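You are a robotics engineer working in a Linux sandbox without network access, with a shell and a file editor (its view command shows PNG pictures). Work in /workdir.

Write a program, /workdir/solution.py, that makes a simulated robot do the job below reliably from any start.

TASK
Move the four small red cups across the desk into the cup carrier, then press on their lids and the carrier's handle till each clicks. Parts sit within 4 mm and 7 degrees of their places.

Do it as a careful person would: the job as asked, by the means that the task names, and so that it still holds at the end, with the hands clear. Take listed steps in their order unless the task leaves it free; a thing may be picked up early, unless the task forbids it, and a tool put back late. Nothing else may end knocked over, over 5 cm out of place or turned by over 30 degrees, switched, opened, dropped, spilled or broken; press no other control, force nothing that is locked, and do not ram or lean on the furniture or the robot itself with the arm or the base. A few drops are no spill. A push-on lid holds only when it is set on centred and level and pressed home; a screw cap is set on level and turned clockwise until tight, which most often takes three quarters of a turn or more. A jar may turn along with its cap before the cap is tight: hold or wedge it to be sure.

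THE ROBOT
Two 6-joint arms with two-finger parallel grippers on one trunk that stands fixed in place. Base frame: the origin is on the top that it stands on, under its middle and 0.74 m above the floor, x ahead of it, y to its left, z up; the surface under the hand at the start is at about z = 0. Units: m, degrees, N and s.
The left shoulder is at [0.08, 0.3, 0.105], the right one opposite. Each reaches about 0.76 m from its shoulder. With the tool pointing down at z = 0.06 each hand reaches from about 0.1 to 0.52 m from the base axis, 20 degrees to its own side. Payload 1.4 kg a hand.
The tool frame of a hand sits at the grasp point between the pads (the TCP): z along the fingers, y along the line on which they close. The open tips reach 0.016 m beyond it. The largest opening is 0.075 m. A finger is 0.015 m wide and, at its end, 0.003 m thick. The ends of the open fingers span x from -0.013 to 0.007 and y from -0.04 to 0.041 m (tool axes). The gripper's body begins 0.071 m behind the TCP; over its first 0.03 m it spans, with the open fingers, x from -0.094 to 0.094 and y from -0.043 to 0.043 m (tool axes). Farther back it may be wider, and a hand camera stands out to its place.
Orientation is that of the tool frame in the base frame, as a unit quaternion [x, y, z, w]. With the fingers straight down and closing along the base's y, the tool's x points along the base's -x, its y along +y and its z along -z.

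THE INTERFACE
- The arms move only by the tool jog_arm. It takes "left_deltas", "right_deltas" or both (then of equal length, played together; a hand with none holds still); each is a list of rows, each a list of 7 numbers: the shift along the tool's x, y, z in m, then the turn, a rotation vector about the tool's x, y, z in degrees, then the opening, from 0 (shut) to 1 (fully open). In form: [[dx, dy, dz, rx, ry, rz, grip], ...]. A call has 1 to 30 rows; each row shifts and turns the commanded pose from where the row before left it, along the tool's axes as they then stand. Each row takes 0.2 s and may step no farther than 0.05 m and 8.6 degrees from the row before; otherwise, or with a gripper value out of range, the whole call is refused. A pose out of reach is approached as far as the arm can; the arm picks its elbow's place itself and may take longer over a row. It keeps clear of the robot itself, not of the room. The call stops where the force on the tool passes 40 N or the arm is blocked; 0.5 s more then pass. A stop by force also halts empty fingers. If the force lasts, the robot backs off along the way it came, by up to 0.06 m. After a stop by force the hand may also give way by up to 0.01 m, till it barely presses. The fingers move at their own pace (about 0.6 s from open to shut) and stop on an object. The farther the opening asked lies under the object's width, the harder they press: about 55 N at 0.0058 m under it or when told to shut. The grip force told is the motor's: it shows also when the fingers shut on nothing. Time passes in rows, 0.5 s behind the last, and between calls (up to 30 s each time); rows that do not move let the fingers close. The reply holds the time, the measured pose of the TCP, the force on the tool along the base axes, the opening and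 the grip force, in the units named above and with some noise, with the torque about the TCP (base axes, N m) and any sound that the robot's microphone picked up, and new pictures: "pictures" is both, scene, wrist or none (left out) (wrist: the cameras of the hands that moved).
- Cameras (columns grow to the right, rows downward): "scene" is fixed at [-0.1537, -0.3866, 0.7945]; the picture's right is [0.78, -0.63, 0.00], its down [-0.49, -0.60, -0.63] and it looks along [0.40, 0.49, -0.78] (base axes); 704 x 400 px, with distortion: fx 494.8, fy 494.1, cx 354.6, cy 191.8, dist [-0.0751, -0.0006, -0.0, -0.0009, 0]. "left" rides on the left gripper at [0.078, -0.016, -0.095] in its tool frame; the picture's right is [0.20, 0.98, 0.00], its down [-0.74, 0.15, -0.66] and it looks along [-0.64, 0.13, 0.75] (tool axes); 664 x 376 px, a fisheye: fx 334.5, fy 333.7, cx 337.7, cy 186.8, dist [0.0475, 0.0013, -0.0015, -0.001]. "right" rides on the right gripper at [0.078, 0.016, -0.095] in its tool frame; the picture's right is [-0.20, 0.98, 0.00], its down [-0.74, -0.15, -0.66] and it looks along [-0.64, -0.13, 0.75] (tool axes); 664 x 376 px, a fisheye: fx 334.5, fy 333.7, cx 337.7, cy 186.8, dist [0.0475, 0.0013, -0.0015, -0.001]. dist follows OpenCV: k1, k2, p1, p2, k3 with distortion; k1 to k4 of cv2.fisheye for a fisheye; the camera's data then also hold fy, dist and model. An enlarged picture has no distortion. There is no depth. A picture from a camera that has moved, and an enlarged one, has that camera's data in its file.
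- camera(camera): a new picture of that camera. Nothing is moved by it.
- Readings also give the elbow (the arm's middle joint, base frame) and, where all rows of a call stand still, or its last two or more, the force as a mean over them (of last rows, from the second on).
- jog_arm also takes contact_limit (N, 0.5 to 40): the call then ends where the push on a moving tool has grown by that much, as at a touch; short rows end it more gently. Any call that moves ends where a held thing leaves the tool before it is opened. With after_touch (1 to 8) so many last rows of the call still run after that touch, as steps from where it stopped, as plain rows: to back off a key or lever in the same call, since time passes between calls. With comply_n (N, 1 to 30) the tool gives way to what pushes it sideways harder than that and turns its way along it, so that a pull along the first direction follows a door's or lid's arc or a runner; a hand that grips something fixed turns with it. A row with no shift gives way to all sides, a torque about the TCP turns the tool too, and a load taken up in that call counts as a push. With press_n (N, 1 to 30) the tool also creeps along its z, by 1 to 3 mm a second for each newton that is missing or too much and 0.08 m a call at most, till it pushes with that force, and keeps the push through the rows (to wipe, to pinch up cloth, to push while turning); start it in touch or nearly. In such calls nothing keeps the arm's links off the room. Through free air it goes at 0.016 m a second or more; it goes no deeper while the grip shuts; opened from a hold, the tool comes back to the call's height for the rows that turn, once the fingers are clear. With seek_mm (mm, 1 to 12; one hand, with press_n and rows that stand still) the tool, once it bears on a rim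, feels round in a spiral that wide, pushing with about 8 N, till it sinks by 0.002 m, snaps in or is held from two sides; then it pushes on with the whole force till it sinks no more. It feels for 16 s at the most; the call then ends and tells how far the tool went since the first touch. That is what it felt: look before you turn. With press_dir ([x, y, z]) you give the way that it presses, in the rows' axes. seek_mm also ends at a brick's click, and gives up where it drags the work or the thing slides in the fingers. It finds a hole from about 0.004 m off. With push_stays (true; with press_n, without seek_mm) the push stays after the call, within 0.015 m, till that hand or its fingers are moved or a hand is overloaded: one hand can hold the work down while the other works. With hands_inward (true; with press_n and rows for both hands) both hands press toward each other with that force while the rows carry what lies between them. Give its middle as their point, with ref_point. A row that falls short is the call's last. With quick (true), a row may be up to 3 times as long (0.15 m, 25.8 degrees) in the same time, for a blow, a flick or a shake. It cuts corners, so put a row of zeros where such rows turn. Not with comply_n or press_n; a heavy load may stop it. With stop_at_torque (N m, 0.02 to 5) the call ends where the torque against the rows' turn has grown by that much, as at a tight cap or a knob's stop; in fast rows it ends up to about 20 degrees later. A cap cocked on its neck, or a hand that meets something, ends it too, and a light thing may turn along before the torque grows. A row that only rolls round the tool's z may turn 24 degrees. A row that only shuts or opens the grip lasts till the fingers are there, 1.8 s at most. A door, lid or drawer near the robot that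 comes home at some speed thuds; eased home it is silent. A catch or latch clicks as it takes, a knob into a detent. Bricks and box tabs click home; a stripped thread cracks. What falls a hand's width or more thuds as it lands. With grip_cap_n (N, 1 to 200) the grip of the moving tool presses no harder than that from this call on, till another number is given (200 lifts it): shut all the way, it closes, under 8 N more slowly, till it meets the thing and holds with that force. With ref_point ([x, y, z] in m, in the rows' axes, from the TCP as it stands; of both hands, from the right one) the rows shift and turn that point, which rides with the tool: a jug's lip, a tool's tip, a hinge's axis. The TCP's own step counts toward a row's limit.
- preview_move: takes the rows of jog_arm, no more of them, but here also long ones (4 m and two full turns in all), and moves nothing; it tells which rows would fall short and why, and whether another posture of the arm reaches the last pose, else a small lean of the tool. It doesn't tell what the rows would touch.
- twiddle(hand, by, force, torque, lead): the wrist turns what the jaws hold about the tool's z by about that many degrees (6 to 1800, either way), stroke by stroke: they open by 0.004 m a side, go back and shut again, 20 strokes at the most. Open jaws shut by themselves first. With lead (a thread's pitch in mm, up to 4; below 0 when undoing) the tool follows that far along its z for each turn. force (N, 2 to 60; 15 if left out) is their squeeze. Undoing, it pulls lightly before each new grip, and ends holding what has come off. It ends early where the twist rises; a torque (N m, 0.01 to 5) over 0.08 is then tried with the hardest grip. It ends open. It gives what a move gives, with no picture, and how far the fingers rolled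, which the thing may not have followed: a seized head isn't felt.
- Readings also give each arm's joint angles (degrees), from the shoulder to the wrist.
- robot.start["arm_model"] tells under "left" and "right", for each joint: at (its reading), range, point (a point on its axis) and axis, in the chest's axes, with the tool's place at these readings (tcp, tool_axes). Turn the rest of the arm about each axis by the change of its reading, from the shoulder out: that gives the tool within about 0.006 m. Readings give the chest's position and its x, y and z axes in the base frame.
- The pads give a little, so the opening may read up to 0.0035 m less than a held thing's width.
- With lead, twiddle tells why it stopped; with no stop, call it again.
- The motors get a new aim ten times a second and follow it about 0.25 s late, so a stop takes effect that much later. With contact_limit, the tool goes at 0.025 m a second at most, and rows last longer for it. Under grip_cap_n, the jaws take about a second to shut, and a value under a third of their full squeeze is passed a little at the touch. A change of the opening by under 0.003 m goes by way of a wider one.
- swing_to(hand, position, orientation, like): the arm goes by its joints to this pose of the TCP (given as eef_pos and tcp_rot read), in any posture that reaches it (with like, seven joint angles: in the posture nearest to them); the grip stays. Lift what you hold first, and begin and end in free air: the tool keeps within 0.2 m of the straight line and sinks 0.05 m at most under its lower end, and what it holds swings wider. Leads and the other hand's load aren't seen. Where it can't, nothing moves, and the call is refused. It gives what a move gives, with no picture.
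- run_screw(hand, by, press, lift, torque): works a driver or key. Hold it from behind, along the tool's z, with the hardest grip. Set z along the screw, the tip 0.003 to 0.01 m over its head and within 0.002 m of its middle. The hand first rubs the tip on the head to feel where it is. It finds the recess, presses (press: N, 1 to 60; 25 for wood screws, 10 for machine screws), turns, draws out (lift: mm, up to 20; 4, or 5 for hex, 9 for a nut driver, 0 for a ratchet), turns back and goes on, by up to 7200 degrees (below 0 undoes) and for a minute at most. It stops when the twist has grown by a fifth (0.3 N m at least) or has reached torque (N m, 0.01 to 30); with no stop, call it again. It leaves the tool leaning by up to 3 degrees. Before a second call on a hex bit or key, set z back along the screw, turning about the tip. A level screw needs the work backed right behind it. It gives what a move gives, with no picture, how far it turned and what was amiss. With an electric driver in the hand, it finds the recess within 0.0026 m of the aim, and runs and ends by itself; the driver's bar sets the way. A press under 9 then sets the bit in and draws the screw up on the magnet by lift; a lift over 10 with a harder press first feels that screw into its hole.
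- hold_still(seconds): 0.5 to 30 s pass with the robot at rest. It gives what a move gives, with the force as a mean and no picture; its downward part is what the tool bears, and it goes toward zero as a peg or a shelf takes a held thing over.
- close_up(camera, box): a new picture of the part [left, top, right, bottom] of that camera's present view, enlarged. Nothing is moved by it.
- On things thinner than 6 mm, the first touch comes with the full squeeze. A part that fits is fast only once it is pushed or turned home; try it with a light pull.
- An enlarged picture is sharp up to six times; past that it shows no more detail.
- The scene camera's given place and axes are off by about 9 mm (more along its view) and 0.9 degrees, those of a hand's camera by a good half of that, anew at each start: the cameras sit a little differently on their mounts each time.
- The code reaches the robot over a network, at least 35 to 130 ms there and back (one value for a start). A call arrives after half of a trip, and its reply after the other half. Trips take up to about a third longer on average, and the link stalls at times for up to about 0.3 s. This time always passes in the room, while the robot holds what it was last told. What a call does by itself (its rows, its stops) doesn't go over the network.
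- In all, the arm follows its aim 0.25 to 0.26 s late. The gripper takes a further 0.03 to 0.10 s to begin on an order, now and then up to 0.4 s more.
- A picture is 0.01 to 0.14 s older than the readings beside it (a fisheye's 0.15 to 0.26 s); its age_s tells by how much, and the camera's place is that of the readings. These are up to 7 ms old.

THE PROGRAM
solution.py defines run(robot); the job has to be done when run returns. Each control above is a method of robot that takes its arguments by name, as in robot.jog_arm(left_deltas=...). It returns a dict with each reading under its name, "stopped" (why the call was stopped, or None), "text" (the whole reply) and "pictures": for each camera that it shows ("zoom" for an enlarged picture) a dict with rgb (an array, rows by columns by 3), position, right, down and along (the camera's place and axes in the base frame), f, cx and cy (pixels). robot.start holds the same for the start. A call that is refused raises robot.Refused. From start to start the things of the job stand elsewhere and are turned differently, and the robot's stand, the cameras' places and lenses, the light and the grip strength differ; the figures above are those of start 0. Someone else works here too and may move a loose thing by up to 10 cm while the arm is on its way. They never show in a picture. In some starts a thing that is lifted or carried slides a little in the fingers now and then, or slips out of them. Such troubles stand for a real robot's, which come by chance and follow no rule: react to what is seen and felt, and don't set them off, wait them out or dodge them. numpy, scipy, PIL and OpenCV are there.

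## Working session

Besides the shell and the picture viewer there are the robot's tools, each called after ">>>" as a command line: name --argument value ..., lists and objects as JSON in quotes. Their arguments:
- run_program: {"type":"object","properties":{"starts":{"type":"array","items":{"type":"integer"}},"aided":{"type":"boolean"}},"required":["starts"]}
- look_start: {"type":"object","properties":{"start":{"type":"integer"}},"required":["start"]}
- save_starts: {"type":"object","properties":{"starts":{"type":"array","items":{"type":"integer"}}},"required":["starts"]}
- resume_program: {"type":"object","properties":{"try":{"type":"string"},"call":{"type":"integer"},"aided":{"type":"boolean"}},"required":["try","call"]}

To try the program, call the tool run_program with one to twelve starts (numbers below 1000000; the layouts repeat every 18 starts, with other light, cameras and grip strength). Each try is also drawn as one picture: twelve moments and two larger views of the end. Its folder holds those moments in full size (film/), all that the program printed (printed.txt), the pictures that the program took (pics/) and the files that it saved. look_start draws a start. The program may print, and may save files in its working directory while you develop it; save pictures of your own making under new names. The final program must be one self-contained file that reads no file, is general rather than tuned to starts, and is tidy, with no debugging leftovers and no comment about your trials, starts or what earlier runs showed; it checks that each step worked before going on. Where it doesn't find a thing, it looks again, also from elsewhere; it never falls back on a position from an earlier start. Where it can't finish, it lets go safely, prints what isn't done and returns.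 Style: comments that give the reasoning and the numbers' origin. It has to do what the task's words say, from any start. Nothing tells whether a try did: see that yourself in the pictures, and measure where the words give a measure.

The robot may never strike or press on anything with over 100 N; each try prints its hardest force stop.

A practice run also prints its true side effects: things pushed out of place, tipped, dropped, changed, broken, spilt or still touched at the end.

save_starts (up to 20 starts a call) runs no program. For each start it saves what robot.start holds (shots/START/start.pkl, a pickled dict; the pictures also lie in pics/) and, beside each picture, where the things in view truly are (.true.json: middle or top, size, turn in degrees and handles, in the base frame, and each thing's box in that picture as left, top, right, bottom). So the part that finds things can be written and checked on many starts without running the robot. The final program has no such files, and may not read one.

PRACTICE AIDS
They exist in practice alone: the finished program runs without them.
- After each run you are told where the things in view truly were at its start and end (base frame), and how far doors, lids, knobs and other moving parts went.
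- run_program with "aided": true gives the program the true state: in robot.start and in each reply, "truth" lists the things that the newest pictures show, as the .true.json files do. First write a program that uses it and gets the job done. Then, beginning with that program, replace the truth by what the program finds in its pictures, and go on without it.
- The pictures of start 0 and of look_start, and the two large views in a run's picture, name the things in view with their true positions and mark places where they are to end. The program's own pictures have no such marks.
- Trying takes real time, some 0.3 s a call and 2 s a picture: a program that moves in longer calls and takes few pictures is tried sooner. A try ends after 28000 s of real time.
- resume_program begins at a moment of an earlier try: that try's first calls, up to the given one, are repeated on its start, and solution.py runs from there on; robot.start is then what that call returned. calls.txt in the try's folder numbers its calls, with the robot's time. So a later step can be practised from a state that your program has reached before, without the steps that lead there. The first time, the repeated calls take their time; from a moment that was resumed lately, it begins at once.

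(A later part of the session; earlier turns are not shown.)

View /workdir/runs/040_start1055/film.png

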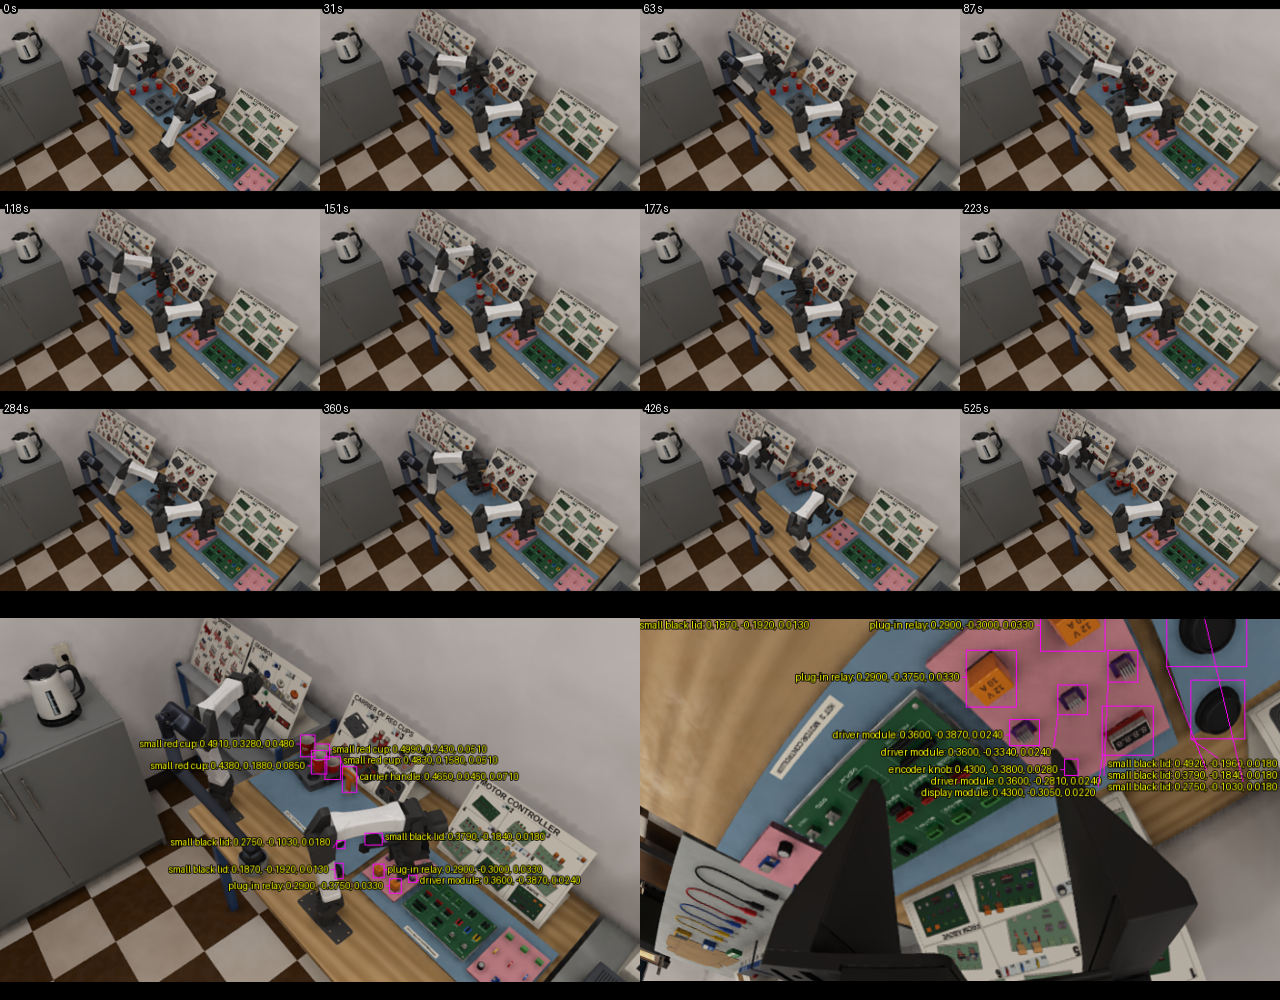

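```bash
cd /workdir/runs/040_start1055; sed -n '170,875p' log.txt | awk '/inspect/{k=$1; if(k==last){buf=$0; n++; next} else {if(n>0)print "   ..x" n buf; n=0; last=k; print; next}} {if(n>0)print "   ..x" n buf; n=0; print}' | cut -c1-210 | head -150
```

```text
#100 166.9 l fingers<take n3 [437.3,195.1,71.1] F [-0.3,-0.4,1.4] gap 48.9 8N grip_cap_n=6 
#101 168.1 l fingers<take n3 [437.3,195.2,71.1] F [-0.4,-1.0,2.9] gap 48.9 8N grip_cap_n=6 
#102 169.7 l move<take n5 [437.5,195.1,96.8] F [0.2,-0.3,-3.4] gap 48.9 8N  err [-0.0,0.1,-2.3] rot [0.1,0.2,0.0]
   v103 inspect<take held0.901 [441.4,192.0,35.9] d [0.4,-0.4,0.3] tilt [-1.0,0.2] yaw -15.6 sup 0.87/0.56 seen 0.66 sd [0.2,0.2,0.3]
#104 174.8 l move<go n20 [280.1,5.8,135.4] F [-4.0,7.1,-3.3] gap 48.4 6N  err [-1.2,1.2,1.5] rot [0.3,-0.3,-0.2]
   v105 inspect<align held0.895 [284.4,2.2,84.1] d [-1.6,0.8,9.0] tilt [-1.1,-1.2] yaw -53.0 sup 0.83/0.54 seen 0.61 sd [0.2,0.2,0.3]
   v105 track<align carrier [328.3,42.1,11.3] d [-0.9,-0.6,-0.1] tilt [-0.3,-0.0] yaw 90.3 sup 0.89/0.57 seen 0.65 sd [0.3,0.1,0.2]
#106 177.0 l move<settle n6 [283.4,1.2,111.6] F [-1.3,-0.2,1.9] gap 48.4 6N  err [0.6,-1.6,3.6] rot [-0.3,-0.4,0.2] off [-2.0,-1.0,45.1]
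#107 178.4 l nudge<settle n4 [282.8,1.8,106.1] F [0.3,1.3,0.9] gap 48.4 6N  e 1.6 2.0 went [-0.1,0.6,0.4,-0.2,-0.2,-0.1]
   v108 inspect<align held0.895 [284.8,-1.1,55.8] d [-0.6,0.5,1.3] tilt [-0.6,-0.1] yaw -52.8 sup 0.81/0.50 seen 0.61 sd [0.2,0.2,0.3]
   v108 track<align carrier [328.6,42.6,11.2] d [0.3,0.4,-0.1] tilt [-0.3,0.1] yaw 90.5 sup 0.83/0.53 seen 0.65 sd [0.3,0.1,0.2]
#109 180.6 l move<lower n6 [285.2,1.9,93.2] F [0.7,-2.3,6.0] gap 48.3 6N  err [0.0,-1.1,3.3] rot [-0.1,0.2,-0.4] off [-1.2,0.2,27.8]
   v110 inspect<lower held0.893 [286.8,0.4,44.9] d [0.4,1.9,1.8] tilt [0.6,0.0] yaw -53.1 sup 0.89/0.53 seen 0.50 sd [0.5,0.2,0.4]
   v110 track<lower carrier [328.1,41.9,11.2] d [-0.5,-0.7,0.0] tilt [-0.5,0.4] yaw 90.2 sup 0.83/0.47 seen 0.61 sd [0.3,0.1,0.2]
#111 183.4 l move<lower n6 [283.1,2.8,66.2] F [2.0,-4.2,0.5] gap 44.7 6N  err [-1.4,0.9,-0.9] rot [0.1,-0.0,-0.1] off [1.0,1.4,2.1]
   v112 inspect<lower held0.848 [285.6,0.4,19.9] d [1.2,0.2,2.4] tilt [0.4,1.3] yaw -53.2 sup 0.55/0.37 seen 0.39 sd [1.0,0.5,0.7]
   ..x35   v112 inspect<lower held0.848 [287.7,-2.8,30.0] d [0.3,0.3,0.1] tilt [-6.2,-5.0] yaw -52.9 sup 0.67/0.43 seen 0.32 sd [2.5,0.9,1.3]
   v112 track<lower carrier [328.1,41.2,12.1] d [-0.0,-0.7,0.9] tilt [-0.6,0.3] yaw 90.3 sup 0.90/0.59 seen 0.53 sd [0.3,0.1,0.2]
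!! the cup did not go home put<work
#113 187.9 l recover<persist n4 [283.3,2.8,66.1] F [2.0,-3.8,1.9] gap 44.9 9N 
#114 189.9 l move<recover n7 [284.2,2.4,110.3] F [-1.1,-0.8,-4.7] gap 44.9 8N  err [0.3,-0.6,-5.7] rot [0.5,0.4,-0.0]
   v115 track<recover carrier [328.4,41.5,12.1] d [0.3,0.4,-0.0] tilt [-0.5,0.2] yaw 90.4 sup 0.81/0.52 seen 0.67 sd [0.2,0.1,0.2]
#116 191.6 l move<go n4 [285.4,-1.0,116.1] F [-7.1,7.1,-4.1] gap 44.9 8N  err [1.0,-0.4,5.1] rot [-0.5,-0.7,0.1]
   v117 inspect<align held0.850 [288.2,-1.6,78.8] d [0.9,-0.6,-1.0] tilt [-0.5,-0.3] yaw -53.1 sup 0.55/0.31 seen 0.51 sd [0.4,0.3,0.3]
   ..x35   v117 inspect<align held0.850 [284.0,3.1,91.4] d [0.0,0.0,-0.1] tilt [-3.6,-3.9] yaw -53.0 sup 0.80/0.54 seen 0.39 sd [0.2,0.2,0.3]
   v117 track<align carrier [327.6,44.6,11.3] d [-0.9,3.1,-0.8] tilt [-0.1,0.4] yaw 90.6 sup 0.91/0.57 seen 0.66 sd [0.2,0.1,0.2]
#118 196.0 l move<settle n7 [286.9,-2.0,80.5] F [-7.3,5.8,-3.3] gap 44.9 9N  err [-2.8,0.3,-0.4] rot [0.6,0.0,0.1] off [0.7,2.9,41.1]
#119 197.4 l nudge<settle n4 [289.2,-2.6,82.3] F [-7.4,7.6,-2.8] gap 44.9 9N  e 2.1 2.2 went [-0.4,0.3,-0.9,0.5,-0.6,-0.2]
   v120 inspect<align held0.850 [284.2,2.4,56.9] d [-0.8,0.9,-1.2] tilt [1.0,1.6] yaw -52.6 sup 0.74/0.42 seen 0.46 sd [0.2,0.2,0.3]
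   v120 track<align carrier [327.6,42.5,11.0] d [0.0,-2.1,-0.3] tilt [-0.3,0.2] yaw 90.4 sup 0.85/0.56 seen 0.60 sd [0.2,0.1,0.2]
#121 199.1 l nudge<settle n4 [288.4,-3.8,77.6] F [-7.3,7.2,-1.0] gap 44.9 9N  e 4.0 4.5 went [0.0,0.9,-0.1,-0.1,-0.6,0.1]
#122 200.5 l nudge<settle n4 [288.6,-4.1,77.5] F [-4.4,5.3,-2.1] gap 44.9 9N  e 3.8 4.3 went [0.0,-0.0,0.0,-0.1,0.1,0.0]
#123 201.9 l nudge<settle n4 [290.6,-5.3,77.1] F [-4.2,3.7,-0.2] gap 44.9 9N  e 3.2 3.7 went [-0.2,0.0,0.0,-0.5,-0.3,0.0]
#124 203.3 l nudge<settle n4 [291.0,-5.4,77.1] F [-6.3,4.9,-0.6] gap 44.9 9N  e 0.6 1.7 went [-0.1,-0.0,0.0,-0.1,-0.2,-0.3]
   v125 inspect<align held0.850 [283.3,1.8,52.6] d [-2.2,2.6,0.6] tilt [2.1,3.9] yaw -52.6 sup 0.69/0.41 seen 0.46 sd [0.2,0.2,0.3]
   v125 track<align carrier [328.0,42.1,11.0] d [0.4,-0.4,0.0] tilt [-0.4,0.2] yaw 90.5 sup 0.83/0.55 seen 0.59 sd [0.2,0.1,0.2]
#126 204.8 l move<settle n3 [289.7,-7.2,72.7] F [6.9,-6.7,1.9] gap 44.9 8N  err [-0.8,0.1,-5.7] rot [0.3,1.0,0.1] off [0.3,1.4,32.0]
#127 206.5 l nudge<settle n4 [290.1,-7.6,75.6] F [4.0,-4.3,0.3] gap 44.9 9N  e 1.8 2.7 went [0.1,-0.5,0.1,-0.2,0.3,0.1]
   v128 inspect<align held0.850 [283.0,1.1,51.9] d [-2.1,2.1,1.9] tilt [0.4,1.1] yaw -52.4 sup 0.61/0.39 seen 0.46 sd [0.2,0.2,0.3]
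   ..x35   v128 inspect<align held0.850 [283.0,1.1,51.9] d [-1.2,1.0,0.0] tilt [0.5,1.0] yaw -52.4 sup 0.66/0.42 seen 0.45 sd [0.2,0.2,0.3]
   v128 track<align carrier [328.7,41.1,11.7] d [0.7,-1.1,0.7] tilt [-0.5,0.2] yaw 90.8 sup 0.84/0.51 seen 0.56 sd [0.2,0.1,0.2]
#129 210.7 l nudge<settle n4 [292.4,-10.2,78.8] F [4.9,-5.3,1.1] gap 44.9 8N  e 6.0 6.1 went [0.2,-0.3,-0.3,-0.5,0.3,0.0]
#130 212.1 l nudge<settle n4 [292.7,-10.3,78.9] F [3.5,-3.6,0.0] gap 44.9 9N  e 1.5 1.5 went [-0.1,-0.1,0.1,-0.2,-0.1,0.1]
   v131 inspect<align held0.850 [286.1,-1.2,52.1] d [0.1,0.7,-2.7] tilt [1.4,1.6] yaw -52.4 sup 0.74/0.40 seen 0.49 sd [0.2,0.2,0.3]
   v131 track<align carrier [329.7,40.1,11.8] d [1.0,-1.0,0.1] tilt [-0.5,0.2] yaw 91.4 sup 0.86/0.49 seen 0.58 sd [0.2,0.1,0.2]
#132 213.8 l nudge<settle n4 [295.3,-13.2,81.3] F [6.5,-6.8,2.3] gap 44.9 9N  e 3.7 4.1 went [0.1,-0.4,0.0,-0.9,0.1,0.0]
#133 215.2 l nudge<settle n4 [295.2,-13.1,81.2] F [6.0,-6.1,1.8] gap 44.9 8N  e 2.3 2.4 went [0.1,-0.6,0.9,-0.9,0.2,0.1]
#134 216.6 l nudge<settle n4 [295.1,-13.0,81.1] F [6.5,-6.4,2.4] gap 44.9 9N  e 2.5 2.5 went [-0.0,-0.2,0.3,-0.3,-0.1,-0.0]
#135 218.0 l nudge<settle n4 [294.9,-12.6,81.2] F [2.5,-3.7,0.3] gap 44.9 9N  e 2.4 2.5 went [-0.0,-0.6,0.9,-0.8,-0.0,-0.0]
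   v136 inspect<align held0.850 [288.7,-3.2,52.5] d [-0.9,1.5,-1.0] tilt [1.3,1.1] yaw -52.4 sup 0.70/0.43 seen 0.49 sd [0.2,0.2,0.4]
   v136 track<align carrier [330.7,39.2,11.7] d [1.0,-0.9,-0.1] tilt [-0.4,0.3] yaw 92.1 sup 0.83/0.48 seen 0.57 sd [0.2,0.1,0.1]
#137 219.8 l nudge<settle n4 [294.9,-13.0,81.4] F [3.4,-3.1,0.3] gap 44.9 8N  e 2.6 2.9 went [0.2,0.0,-0.1,0.0,0.2,0.8]
#138 221.2 l nudge<settle n4 [296.8,-14.0,83.1] F [4.5,-5.1,0.5] gap 44.9 9N  e 2.2 2.6 went [-0.1,-0.4,0.3,-0.7,0.0,0.0]
#139 223.0 l move<lower n6 [297.4,-13.6,71.2] F [4.9,-7.4,1.9] gap 44.9 8N  err [0.4,-1.5,2.0] rot [0.1,-0.3,0.0] off [-1.4,-0.5,26.4]
   v140 inspect<lower held0.850 [288.9,-3.6,39.4] d [-1.6,2.6,-2.8] tilt [1.8,0.8] yaw -51.8 sup 0.51/0.30 seen 0.39 sd [0.9,0.4,0.7]
   ..x35   v140 inspect<lower held0.850 [281.0,4.7,66.7] d [-0.2,0.2,-0.0] tilt [18.2,14.0] yaw -52.5 sup 1.00/1.00 seen 0.03 sd [1.3,0.4,2.9]
   v140 track<lower carrier [330.6,38.7,12.1] d [-0.1,-0.5,0.3] tilt [-0.3,0.4] yaw 92.3 sup 0.85/0.46 seen 0.51 sd [0.2,0.1,0.1]
!! the cup did not go home put<work
#141 228.2 l recover<persist n4 [297.7,-13.8,71.4] F [4.6,-6.3,2.1] gap 44.9 8N 
#142 229.6 l move<recover n4 [299.6,-16.1,89.9] F [0.1,-0.2,-4.1] gap 44.9 8N  err [1.7,-2.4,-1.6] rot [-0.6,-0.4,-0.0]
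   v143 track<recover carrier [331.1,39.3,11.7] d [0.5,0.6,-0.3] tilt [-0.4,0.3] yaw 92.3 sup 0.82/0.48 seen 0.59 sd [0.2,0.1,0.2]
#144 234.7 l move<go n19 [284.9,-26.2,93.7] F [-1.1,-0.5,3.8] gap 44.9 8N  err [0.3,-1.0,4.4] rot [-0.5,-0.8,0.1]
   v145 inspect<align held0.850 [290.1,-8.2,76.8] d [0.0,-0.8,-1.6] tilt [-1.8,-0.0] yaw -99.1 sup 0.38/0.16 seen 0.33 sd [0.9,0.3,1.4]
   ..x35   v145 inspect<align held0.850 [288.3,-25.7,59.2] d [0.1,-0.6,-0.2] tilt [-18.3,2.3] yaw -98.7 sup 0.66/0.38 seen 0.52 sd [0.2,0.2,0.4]
   v145 track<align carrier [330.9,36.3,11.3] d [-0.2,-3.0,-0.4] tilt [-0.9,-0.3] yaw 92.8 sup 0.84/0.43 seen 0.38 sd [0.2,0.2,0.2]
#146 239.6 l move<settle n7 [282.3,-22.7,87.4] F [-3.5,6.5,-2.2] gap 44.9 8N  err [-2.1,-1.0,-0.7] rot [-0.1,0.5,-0.2] off [-2.7,2.4,40.8]
#147 241.0 l nudge<settle n4 [284.3,-21.4,88.3] F [-4.8,6.7,-2.2] gap 44.9 9N  e 1.8 1.9 went [0.0,0.3,-0.7,0.7,0.9,-0.1]
   v148 inspect<align held0.850 [290.9,-7.9,56.9] d [0.2,0.6,-0.6] tilt [0.3,-0.3] yaw -98.7 sup 0.67/0.41 seen 0.52 sd [0.2,0.2,0.3]
   v148 track<align carrier [330.4,37.8,11.4] d [-0.6,1.5,0.0] tilt [-0.5,-0.1] yaw 92.4 sup 0.83/0.46 seen 0.46 sd [0.2,0.2,0.2]
#149 242.8 l nudge<settle n4 [283.2,-22.1,86.9] F [-3.4,6.5,0.1] gap 44.9 9N  e 2.4 2.8 went [0.6,0.3,-0.1,0.0,0.5,0.3]
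#150 244.2 l nudge<settle n4 [283.3,-22.3,86.9] F [-4.7,7.1,-1.4] gap 44.9 9N  e 0.7 1.5 went [-0.1,0.3,-0.4,0.4,-0.1,-0.1]
#151 245.6 l nudge<settle n4 [283.3,-22.4,86.7] F [-2.4,5.6,1.6] gap 44.9 9N  e 0.7 1.6 went [0.1,0.1,-0.2,0.1,0.1,0.0]
#152 247.0 l nudge<settle n4 [283.2,-22.6,86.6] F [-1.2,3.1,3.9] gap 44.9 8N  e 0.8 1.6 went [-0.0,-0.1,0.2,-0.2,-0.1,0.0]
   v153 inspect<align held0.850 [290.1,-9.3,53.3] d [-0.1,-0.6,-1.7] tilt [2.3,-0.2] yaw -99.1 sup 0.75/0.35 seen 0.53 sd [0.2,0.2,0.3]
   v153 track<align carrier [330.3,38.1,10.7] d [-0.1,0.3,-0.6] tilt [-0.3,0.0] yaw 92.3 sup 0.86/0.52 seen 0.45 sd [0.2,0.2,0.2]
#154 248.5 l move<settle n3 [285.3,-19.4,86.9] F [4.1,-6.5,5.7] gap 44.9 8N  err [0.5,-1.0,0.8] rot [0.6,-0.4,0.2] off [-2.4,-0.7,38.4]
   v155 inspect<align held0.850 [290.3,-12.9,49.9] d [-0.5,-4.1,-3.3] tilt [1.5,-0.3] yaw -98.9 sup 0.59/0.41 seen 0.54 sd [0.2,0.3,0.2]
   ..x35   v155 inspect<align held0.850 [291.3,-11.4,50.3] d [0.0,0.0,0.0] tilt [1.7,-0.5] yaw -98.9 sup 0.67/0.47 seen 0.54 sd [0.2,0.2,0.2]
   v155 track<align carrier [331.0,37.9,11.4] d [0.7,-0.2,0.6] tilt [-0.5,-0.1] yaw 92.4 sup 0.86/0.51 seen 0.46 sd [0.1,0.2,0.2]
#156 252.5 l nudge<settle n4 [285.8,-18.9,87.2] F [5.2,-6.9,2.7] gap 44.9 8N  e 4.2 4.5 went [-0.3,-0.4,0.6,-0.4,-0.8,-0.2]
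#157 253.9 l nudge<settle n4 [283.9,-14.0,85.5] F [3.9,-6.7,0.5] gap 44.9 8N  e 3.8 4.1 went [-0.5,-0.7,1.3,-0.2,-0.5,0.0]
#158 255.3 l nudge<settle n4 [284.5,-13.9,88.8] F [4.7,-5.9,1.6] gap 44.9 8N  e 3.3 3.8 went [-0.1,-0.8,0.4,-0.4,0.0,-0.0]
#159 256.7 l nudge<settle n4 [286.6,-15.9,90.4] F [4.7,-7.1,1.7] gap 44.9 9N  e 2.3 2.5 went [-0.2,-0.3,0.1,-0.8,-0.3,0.1]
   v160 inspect<align held0.850 [292.6,-11.2,52.6] d [0.3,-2.2,-0.4] tilt [-1.1,-0.4] yaw -98.4 sup 0.62/0.32 seen 0.55 sd [0.3,0.2,0.3]
   ..x35   v160 inspect<align held0.850 [290.8,-11.1,52.6] d [-0.1,-0.0,-0.0] tilt [-1.0,0.4] yaw -98.6 sup 0.64/0.46 seen 0.54 sd [0.2,0.2,0.2]
   v160 track<align carrier [331.0,37.6,11.4] d [0.0,-0.3,0.0] tilt [-0.6,-0.1] yaw 92.4 sup 0.82/0.46 seen 0.48 sd [0.1,0.2,0.2]
#161 261.1 l nudge<settle n4 [285.8,-14.2,89.6] F [4.3,-6.5,1.7] gap 44.9 9N  e 3.4 3.4 went [0.2,-0.2,0.4,0.0,0.3,0.2]
   v162 inspect<align held0.850 [290.9,-8.9,51.8] d [0.4,0.0,-0.0] tilt [-0.9,0.4] yaw -98.5 sup 0.58/0.40 seen 0.54 sd [0.2,0.3,0.2]
   ..x35   v162 inspect<align held0.850 [291.0,-2.0,60.7] d [0.0,0.1,0.0] tilt [-1.7,0.6] yaw -98.2 sup 0.76/0.45 seen 0.50 sd [0.4,0.2,0.6]
   v162 track<align carrier [331.5,38.4,11.6] d [0.5,0.8,0.2] tilt [-0.5,0.0] yaw 92.5 sup 0.80/0.47 seen 0.49 sd [0.1,0.2,0.2]
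#163 265.1 l move<settle n3 [280.8,-17.6,78.0] F [-4.8,7.5,-2.6] gap 44.9 8N  err [-4.5,3.2,-3.4] rot [1.0,0.8,0.2] off [2.3,4.8,34.4]
#164 266.5 l nudge<settle n4 [284.0,-19.9,81.2] F [-1.7,2.8,-0.5] gap 44.9 9N  e 7.9 8.0 went [0.0,0.0,-0.7,-0.1,0.4,-0.0]
#165 267.9 l nudge<settle n4 [284.1,-20.1,81.2] F [-4.7,5.9,-2.8] gap 44.9 8N  e 2.5 2.5 went [0.1,0.2,-0.2,0.2,0.1,0.0]
#166 269.3 l nudge<settle n4 [285.1,-20.6,80.9] F [-3.8,5.9,-1.8] gap 44.9 8N  e 1.9 2.0 went [0.0,0.0,0.0,-0.3,0.3,0.1]
#167 270.9 l move<lower n5 [287.0,-19.7,72.1] F [-2.0,-0.1,3.3] gap 44.9 9N  err [0.4,0.3,4.0] rot [0.5,-0.5,0.0] off [-1.3,-0.7,28.6]
   v168 inspect<lower held0.850 [292.8,-5.0,41.3] d [0.7,2.3,-2.9] tilt [-0.0,-1.1] yaw -97.7 sup 0.61/0.42 seen 0.40 sd [0.4,0.3,0.3]
   ..x35   v168 inspect<lower held0.850 [294.2,4.5,69.8] d [0.0,0.0,0.0] tilt [23.4,-3.7] yaw -97.9 sup 1.00/1.00 seen 0.02 sd [2.7,1.1,2.9]
   v168 track<lower carrier [330.9,37.1,11.3] d [-0.6,-1.2,-0.3] tilt [-0.5,-0.0] yaw 92.6 sup 0.76/0.50 seen 0.50 sd [0.1,0.2,0.1]
!! the cup did not go home put<work
#169 274.8 l recover<persist n4 [287.1,-20.2,71.6] F [-0.3,-1.0,3.5] gap 44.9 8N 
#170 276.3 l move<recover n4 [289.2,-22.2,88.2] F [-0.1,0.0,-4.0] gap 44.9 9N  err [1.5,-2.3,-3.9] rot [-0.7,-0.4,-0.0]
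   v171 track<recover carrier [331.5,37.1,12.1] d [0.7,0.0,0.8] tilt [-0.6,-0.1] yaw 92.8 sup 0.74/0.44 seen 0.47 sd [0.1,0.2,0.2]
#172 278.8 l move<go n8 [288.6,-29.1,92.3] F [5.0,-4.7,1.6] gap 44.8 7N  err [1.9,-2.5,3.4] rot [-0.3,-0.7,-0.0]
   v173 inspect<align held0.849 [293.3,-11.9,76.2] d [-2.0,-1.3,-1.5] tilt [-0.4,-0.9] yaw -98.4 sup 0.40/0.27 seen 0.28 sd [0.5,0.2,0.8]
   ..x35   v173 inspect<align held0.849 [292.0,-27.7,62.1] d [0.1,-0.1,-0.2] tilt [-28.1,1.9] yaw -98.5 sup 0.68/0.34 seen 0.47 sd [0.2,0.2,0.3]
   v173 track<align carrier [331.9,34.0,12.0] d [0.4,-3.1,-0.1] tilt [-0.9,0.6] yaw 92.0 sup 0.70/0.35 seen 0.41 sd [0.2,0.3,0.1]
#174 283.8 l move<settle n9 [284.4,-31.3,81.8] F [-4.1,7.1,-1.9] gap 44.8 7N  err [-3.7,-4.6,0.5] rot [-1.2,0.2,-0.3] off [-5.1,2.1,41.5]
#175 285.2 l nudge<settle n4 [285.4,-25.5,81.5] F [-4.7,6.1,-1.6] gap 44.8 7N  e 4.6 4.7 went [-0.0,0.0,-0.1,1.0,1.4,-0.0]
#176 286.6 l nudge<settle n4 [285.8,-25.5,81.5] F [-3.6,4.9,-0.2] gap 44.8 7N  e 2.1 2.2 went [0.0,0.4,-0.6,0.6,0.2,0.1]
#177 288.0 l nudge<settle n4 [286.1,-25.3,81.6] F [-5.6,7.3,-1.6] gap 44.8 8N  e 2.0 2.1 went [-0.0,0.2,-0.4,0.4,0.1,0.1]
#178 289.4 l nudge<settle n4 [286.8,-25.7,81.3] F [-5.0,5.2,-0.5] gap 44.8 8N  e 2.0 2.2 went [0.0,0.1,-0.0,-0.1,0.1,-0.1]
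   v179 inspect<align held0.849 [292.0,-12.1,58.1] d [-0.3,-4.5,-0.7] tilt [1.4,0.8] yaw -97.7 sup 0.51/0.32 seen 0.47 sd [0.6,0.2,0.8]
   ..x35   v179 inspect<align held0.849 [291.8,-9.2,68.5] d [0.0,-0.1,-0.2] tilt [-10.7,1.3] yaw -97.2 sup 0.61/0.44 seen 0.35 sd [0.5,0.3,2.0]
   v179 track<align carrier [331.1,37.7,11.2] d [-0.8,3.7,-0.8] tilt [-0.5,-0.1] yaw 92.7 sup 0.77/0.45 seen 0.45 sd [0.1,0.2,0.2]
#180 293.0 l move<settle n5 [287.9,-24.4,70.2] F [-4.1,7.9,3.3] gap 44.7 6N  err [0.4,0.8,8.4] rot [-0.3,-0.7,0.2] off [0.6,-2.3,45.8]
#181 294.4 l nudge<settle n4 [287.3,-24.7,64.1] F [-4.0,7.9,3.2] gap 44.2 5N  e 1.1 3.0 went [0.4,1.2,-0.4,0.2,0.8,0.2]
#182 295.8 l nudge<settle n4 [287.1,-24.8,64.1] F [-4.1,7.5,4.3] gap 44.2 5N  e 0.8 1.5 went [0.0,0.2,-0.4,0.3,-0.0,0.0]
#183 297.2 l nudge<settle n4 [287.4,-24.7,63.9] F [-4.7,5.2,6.0] gap 44.2 4N  e 0.9 1.5 went [-0.1,0.0,0.0,-0.0,-0.1,-0.0]
#184 298.6 l nudge<settle n4 [287.1,-25.1,63.9] F [-4.7,7.4,6.8] gap 44.2 4N  e 0.9 1.5 went [0.1,0.7,-1.0,0.9,0.0,-0.0]
   v185 inspect<align held0.841 [294.4,-7.2,59.0] d [1.6,-1.1,3.3] tilt [3.8,0.0] yaw -97.3 sup 0.28/0.23 seen 0.33 sd [1.8,0.4,1.1]
   ..x35   v185 inspect<align held0.841 [291.7,-10.1,70.1] d [0.0,-0.6,-0.8] tilt [-0.7,-0.2] yaw -97.1 sup 0.90/0.69 seen 0.17 sd [0.7,0.3,1.8]
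   v185 track<align carrier [330.4,38.0,10.2] d [-0.7,0.2,-0.9] tilt [-0.3,0.1] yaw 92.7 sup 0.83/0.48 seen 0.47 sd [0.1,0.2,0.2]
#186 303.0 l move<settle n4 [289.0,-23.6,62.9] F [0.7,-2.8,18.0] gap 44.1 4N  err [0.4,-2.6,17.0] rot [-0.5,-0.6,0.1]
   v187 inspect<align held0.840 [292.5,-8.0,68.0] d [-0.3,0.7,-0.7] tilt [-1.1,-0.5] yaw -97.0 sup 0.86/0.47 seen 0.18 sd [0.8,0.4,2.0]
   v187 track<align carrier [331.6,39.4,9.3] d [1.1,1.5,-1.0] tilt [-0.2,0.2] yaw 92.7 sup 0.81/0.45 seen 0.48 sd [0.1,0.2,0.2]
#188 304.7 l move<settle n4 [288.8,-23.0,61.4] F [-2.8,-1.0,24.7] gap 44.0 4N  err [-0.7,-2.2,15.8] rot [-1.3,-1.2,0.1]
   v189 inspect<align held0.839 [292.9,-7.7,65.6] d [-0.0,-0.4,-0.5] tilt [-1.4,-1.0] yaw -96.9 sup 0.63/0.39 seen 0.23 sd [0.7,0.4,1.9]
   ..x35   v189 inspect<align held0.839 [293.5,-10.2,55.6] d [0.0,-0.0,-0.0] tilt [11.2,-2.3] yaw -97.3 sup 0.91/0.70 seen 0.19 sd [0.6,0.3,1.7]
   v189 track<align carrier [331.8,40.0,8.0] d [0.2,0.6,-1.3] tilt [-0.1,0.3] yaw 92.9 sup 0.81/0.47 seen 0.48 sd [0.1,0.2,0.2]
#190 308.8 l move<settle n5 [291.1,-19.3,63.4] F [-3.2,-0.2,21.4] gap 44.0 3N  err [-0.0,-4.6,4.9] rot [-2.2,-0.4,0.1] off [-5.1,-1.6,41.9]
   v191 inspect<align held0.839 [293.6,-10.5,54.6] d [-0.2,-0.6,1.0] tilt [-2.4,-0.0] yaw -97.4 sup 0.83/0.58 seen 0.19 sd [0.8,0.3,2.2]
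   v191 track<align carrier [331.9,38.0,8.9] d [0.2,-2.0,0.9] tilt [-0.2,-0.1] yaw 92.9 sup 0.73/0.43 seen 0.49 sd [0.1,0.2,0.2]
#192 311.1 l move<lower n7 [289.9,-17.9,56.3] F [-6.9,5.9,30.1] gap 43.8 3N  err [0.1,-1.4,11.2] rot [-0.6,0.3,0.1] off [-1.5,-1.8,35.5]
   v193 inspect<lower held0.836 [293.8,-7.9,48.1] d [0.0,0.0,0.0] tilt [-0.9,0.2] yaw -97.2 sup 0.00/0.00 seen 0.00 sd [3.0,2.0,3.0]
   ..x35   v193 inspect<lower held0.836 [294.6,-5.6,36.9] d [-0.1,-0.2,0.0] tilt [17.1,-2.2] yaw -98.0 sup 1.00/1.00 seen 0.03 sd [1.4,0.4,2.9]
   v193 track<lower carrier [331.5,41.3,2.7] d [-0.5,3.3,-6.2] tilt [0.4,0.5] yaw 93.1 sup 0.73/0.41 seen 0.48 sd [0.1,0.2,0.2]
#194 316.2 l move<lower n6 [292.0,-14.3,55.6] F [-6.6,11.7,36.1] gap 40.2 9N  err [0.7,-6.5,22.6] rot [-4.3,1.2,0.1] off [-8.4,-1.3,25.2]
   v195 inspect<lower held0.791 [293.8,-12.0,31.5] d [0.0,0.0,0.0] tilt [-4.0,1.7] yaw -97.7 sup 0.00/0.00 seen 0.00 sd [3.0,2.0,3.0]
   ..x35   v195 inspect<lower held0.791 [293.1,-26.3,47.9] d [0.2,0.1,-0.0] tilt [-35.1,6.4] yaw -95.6 sup 0.75/0.61 seen 0.10 sd [2.8,1.6,2.4]
   v195 track<lower carrier [329.8,37.0,3.0] d [-1.7,-4.3,0.3] tilt [0.9,0.5] yaw 92.9 sup 0.68/0.43 seen 0.56 sd [0.1,0.2,0.1]
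!! the cup did not go home put<work
#196 319.8 l recover<persist n4 [292.7,-15.7,55.4] F [-7.0,11.7,34.4] gap 40.3 9N 
#197 321.8 l move<recover n4 [294.0,-17.8,58.8] F [-7.3,10.1,21.4] gap 41.2 9N  err [1.2,-2.2,-17.9] rot [0.8,0.3,-0.1]
#198 329.5 l move<go n30 [423.1,200.4,61.9] F [-0.3,-5.7,22.5] gap 42.1 10N 
#199 330.3 l move<go n1 [423.1,200.4,61.7] F [0.5,-6.2,24.3] gap 42.1 10N  err [-17.3,5.7,6.7] rot [7.1,1.9,-1.0]
   v200 inspect<put_back held0.815 [424.5,199.5,52.5] d [0.2,-0.0,0.1] tilt [6.8,1.5] yaw -16.4 sup 0.23/0.15 seen 0.26 sd [2.1,1.1,2.4]
   ..x35   v200 inspect<put_back held0.815 [411.5,202.8,49.9] d [-1.8,0.4,0.2] tilt [12.0,17.7] yaw -14.8 sup 0.76/0.58 seen 0.21 sd [0.7,0.3,1.9]
#201 335.1 l move<settle n8 [421.2,202.9,60.3] F [-9.5,-3.5,28.4] gap 41.7 7N  err [-26.6,9.9,11.9] rot [1.9,3.6,0.6]
#202 336.6 l move<put_back n10 [420.2,201.7,63.7] F [-1.3,-0.7,4.4] gap 42.0 9N stopped in row 5 (left hand): the force on the tool passed its limit at 42 N (the readings are from after the stop); the commanded
!! the left hand did not get where it was sent move<put_back
```

```bash
cd /workdir/dev; cat show.py | head -40; ls ../runs/040_start1055/pics | head -80 | tr '\n' ' '
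```

```text
# usage: show.py run scale cols n n n ...   (n = call number; optional crop n:x0,y0,x1,y1)
import sys,pickle,glob,cv2,numpy as np
run=glob.glob("/workdir/runs/%03d_start%s"%(int(sys.argv[1].split(":")[0]),(sys.argv[1].split(":")+["*"])[1]))[0]; k=float(sys.argv[2]); cols=int(sys.argv[3]); D=pickle.load(open(run+'/views.pkl','rb')); ims=[]
for a in sys.argv[4:]:
    raw=a.endswith('r'); n,*c=a.rstrip('r').split(':'); vs=[v for v in D if v['n']==int(n)]
    for v in vs[:1] if raw else vs:
        im=cv2.imdecode(v['jpg'],1)[...,::-1]; h,w=im.shape[:2]; x0,y0,x1,y1=map(int,c[0].split(',')) if c else (0,0,w,h); z=k*min(664/(x1-x0),376/(y1-y0))
        im=cv2.resize(im[y0:y1,x0:x1],None,fx=z,fy=z,interpolation=cv2.INTER_CUBIC); im=(255*(im/255.)**0.65).astype(np.uint8)
        for f in ([] if raw else v['fits']):
            for u,g in zip(f[3],f[4]):
                cv2.circle(im,tuple(int(t) for t in ((u-(x0,y0)+0.5)*z-0.5)*8),8,(0,255,0) if g else (0,255,255),-1,cv2.LINE_AA,3)
        o=np.zeros((int(376*k)+2,int(664*k)+2,3),np.uint8); o[:im.shape[0],:im.shape[1]]=im; cv2.putText(o,n,(4,16),0,0.6,(255,0,255),2); ims.append(o)
while len(ims)%cols: ims.append(np.zeros_like(ims[0]))
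cv2.imwrite('/workdir/dev/a.png',np.vstack([np.hstack(ims[i:i+cols]) for i in range(0,len(ims),cols)]))
000_left.json 000_left.png 000_right.json 000_right.png 000_scene.json 000_scene.png 007_left.json 007_left.png 011_left.json 011_left.png 014_left.json 014_left.png 015_left.json 015_left.png 016_left.json 016_left.png 019_left.json 019_left.png 022_left.json 022_left.png 023_zoom.json 023_zoom.png 027_left.json 027_left.png 031_left.json 031_left.png 033_left.json 033_left.png 035_left.json 035_left.png 040_left.json 040_left.png 043_left.json 043_left.png 046_left.json 046_left.png 048_left.json 048_left.png 051_left.json 051_left.png 053_left.json 053_left.png 058_left.json 058_left.png 061_left.json 061_left.png 064_left.json 064_left.png 067_left.json 067_left.png 069_left.json 069_left.png 074_left.json 074_left.png 076_left.json 076_left.png 080_left.json 080_left.png 082_left.json 082_left.png 084_left.json 084_left.png 090_left.json 090_left.png 096_left.json 096_left.png 098_left.json 098_left.png 100_left.json 100_left.png 105_left.json 105_left.png 108_left.json 108_left.png 111_left.json 111_left.png 113_left.json 113_left.png 119_left.json 119_left.png 
```

```bash
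cd /workdir/dev; python3 show.py 40:1055 0.9 3 103r 105r 110r 112r 112 117r 128r 140r 193r
```

```text
(no output)
```

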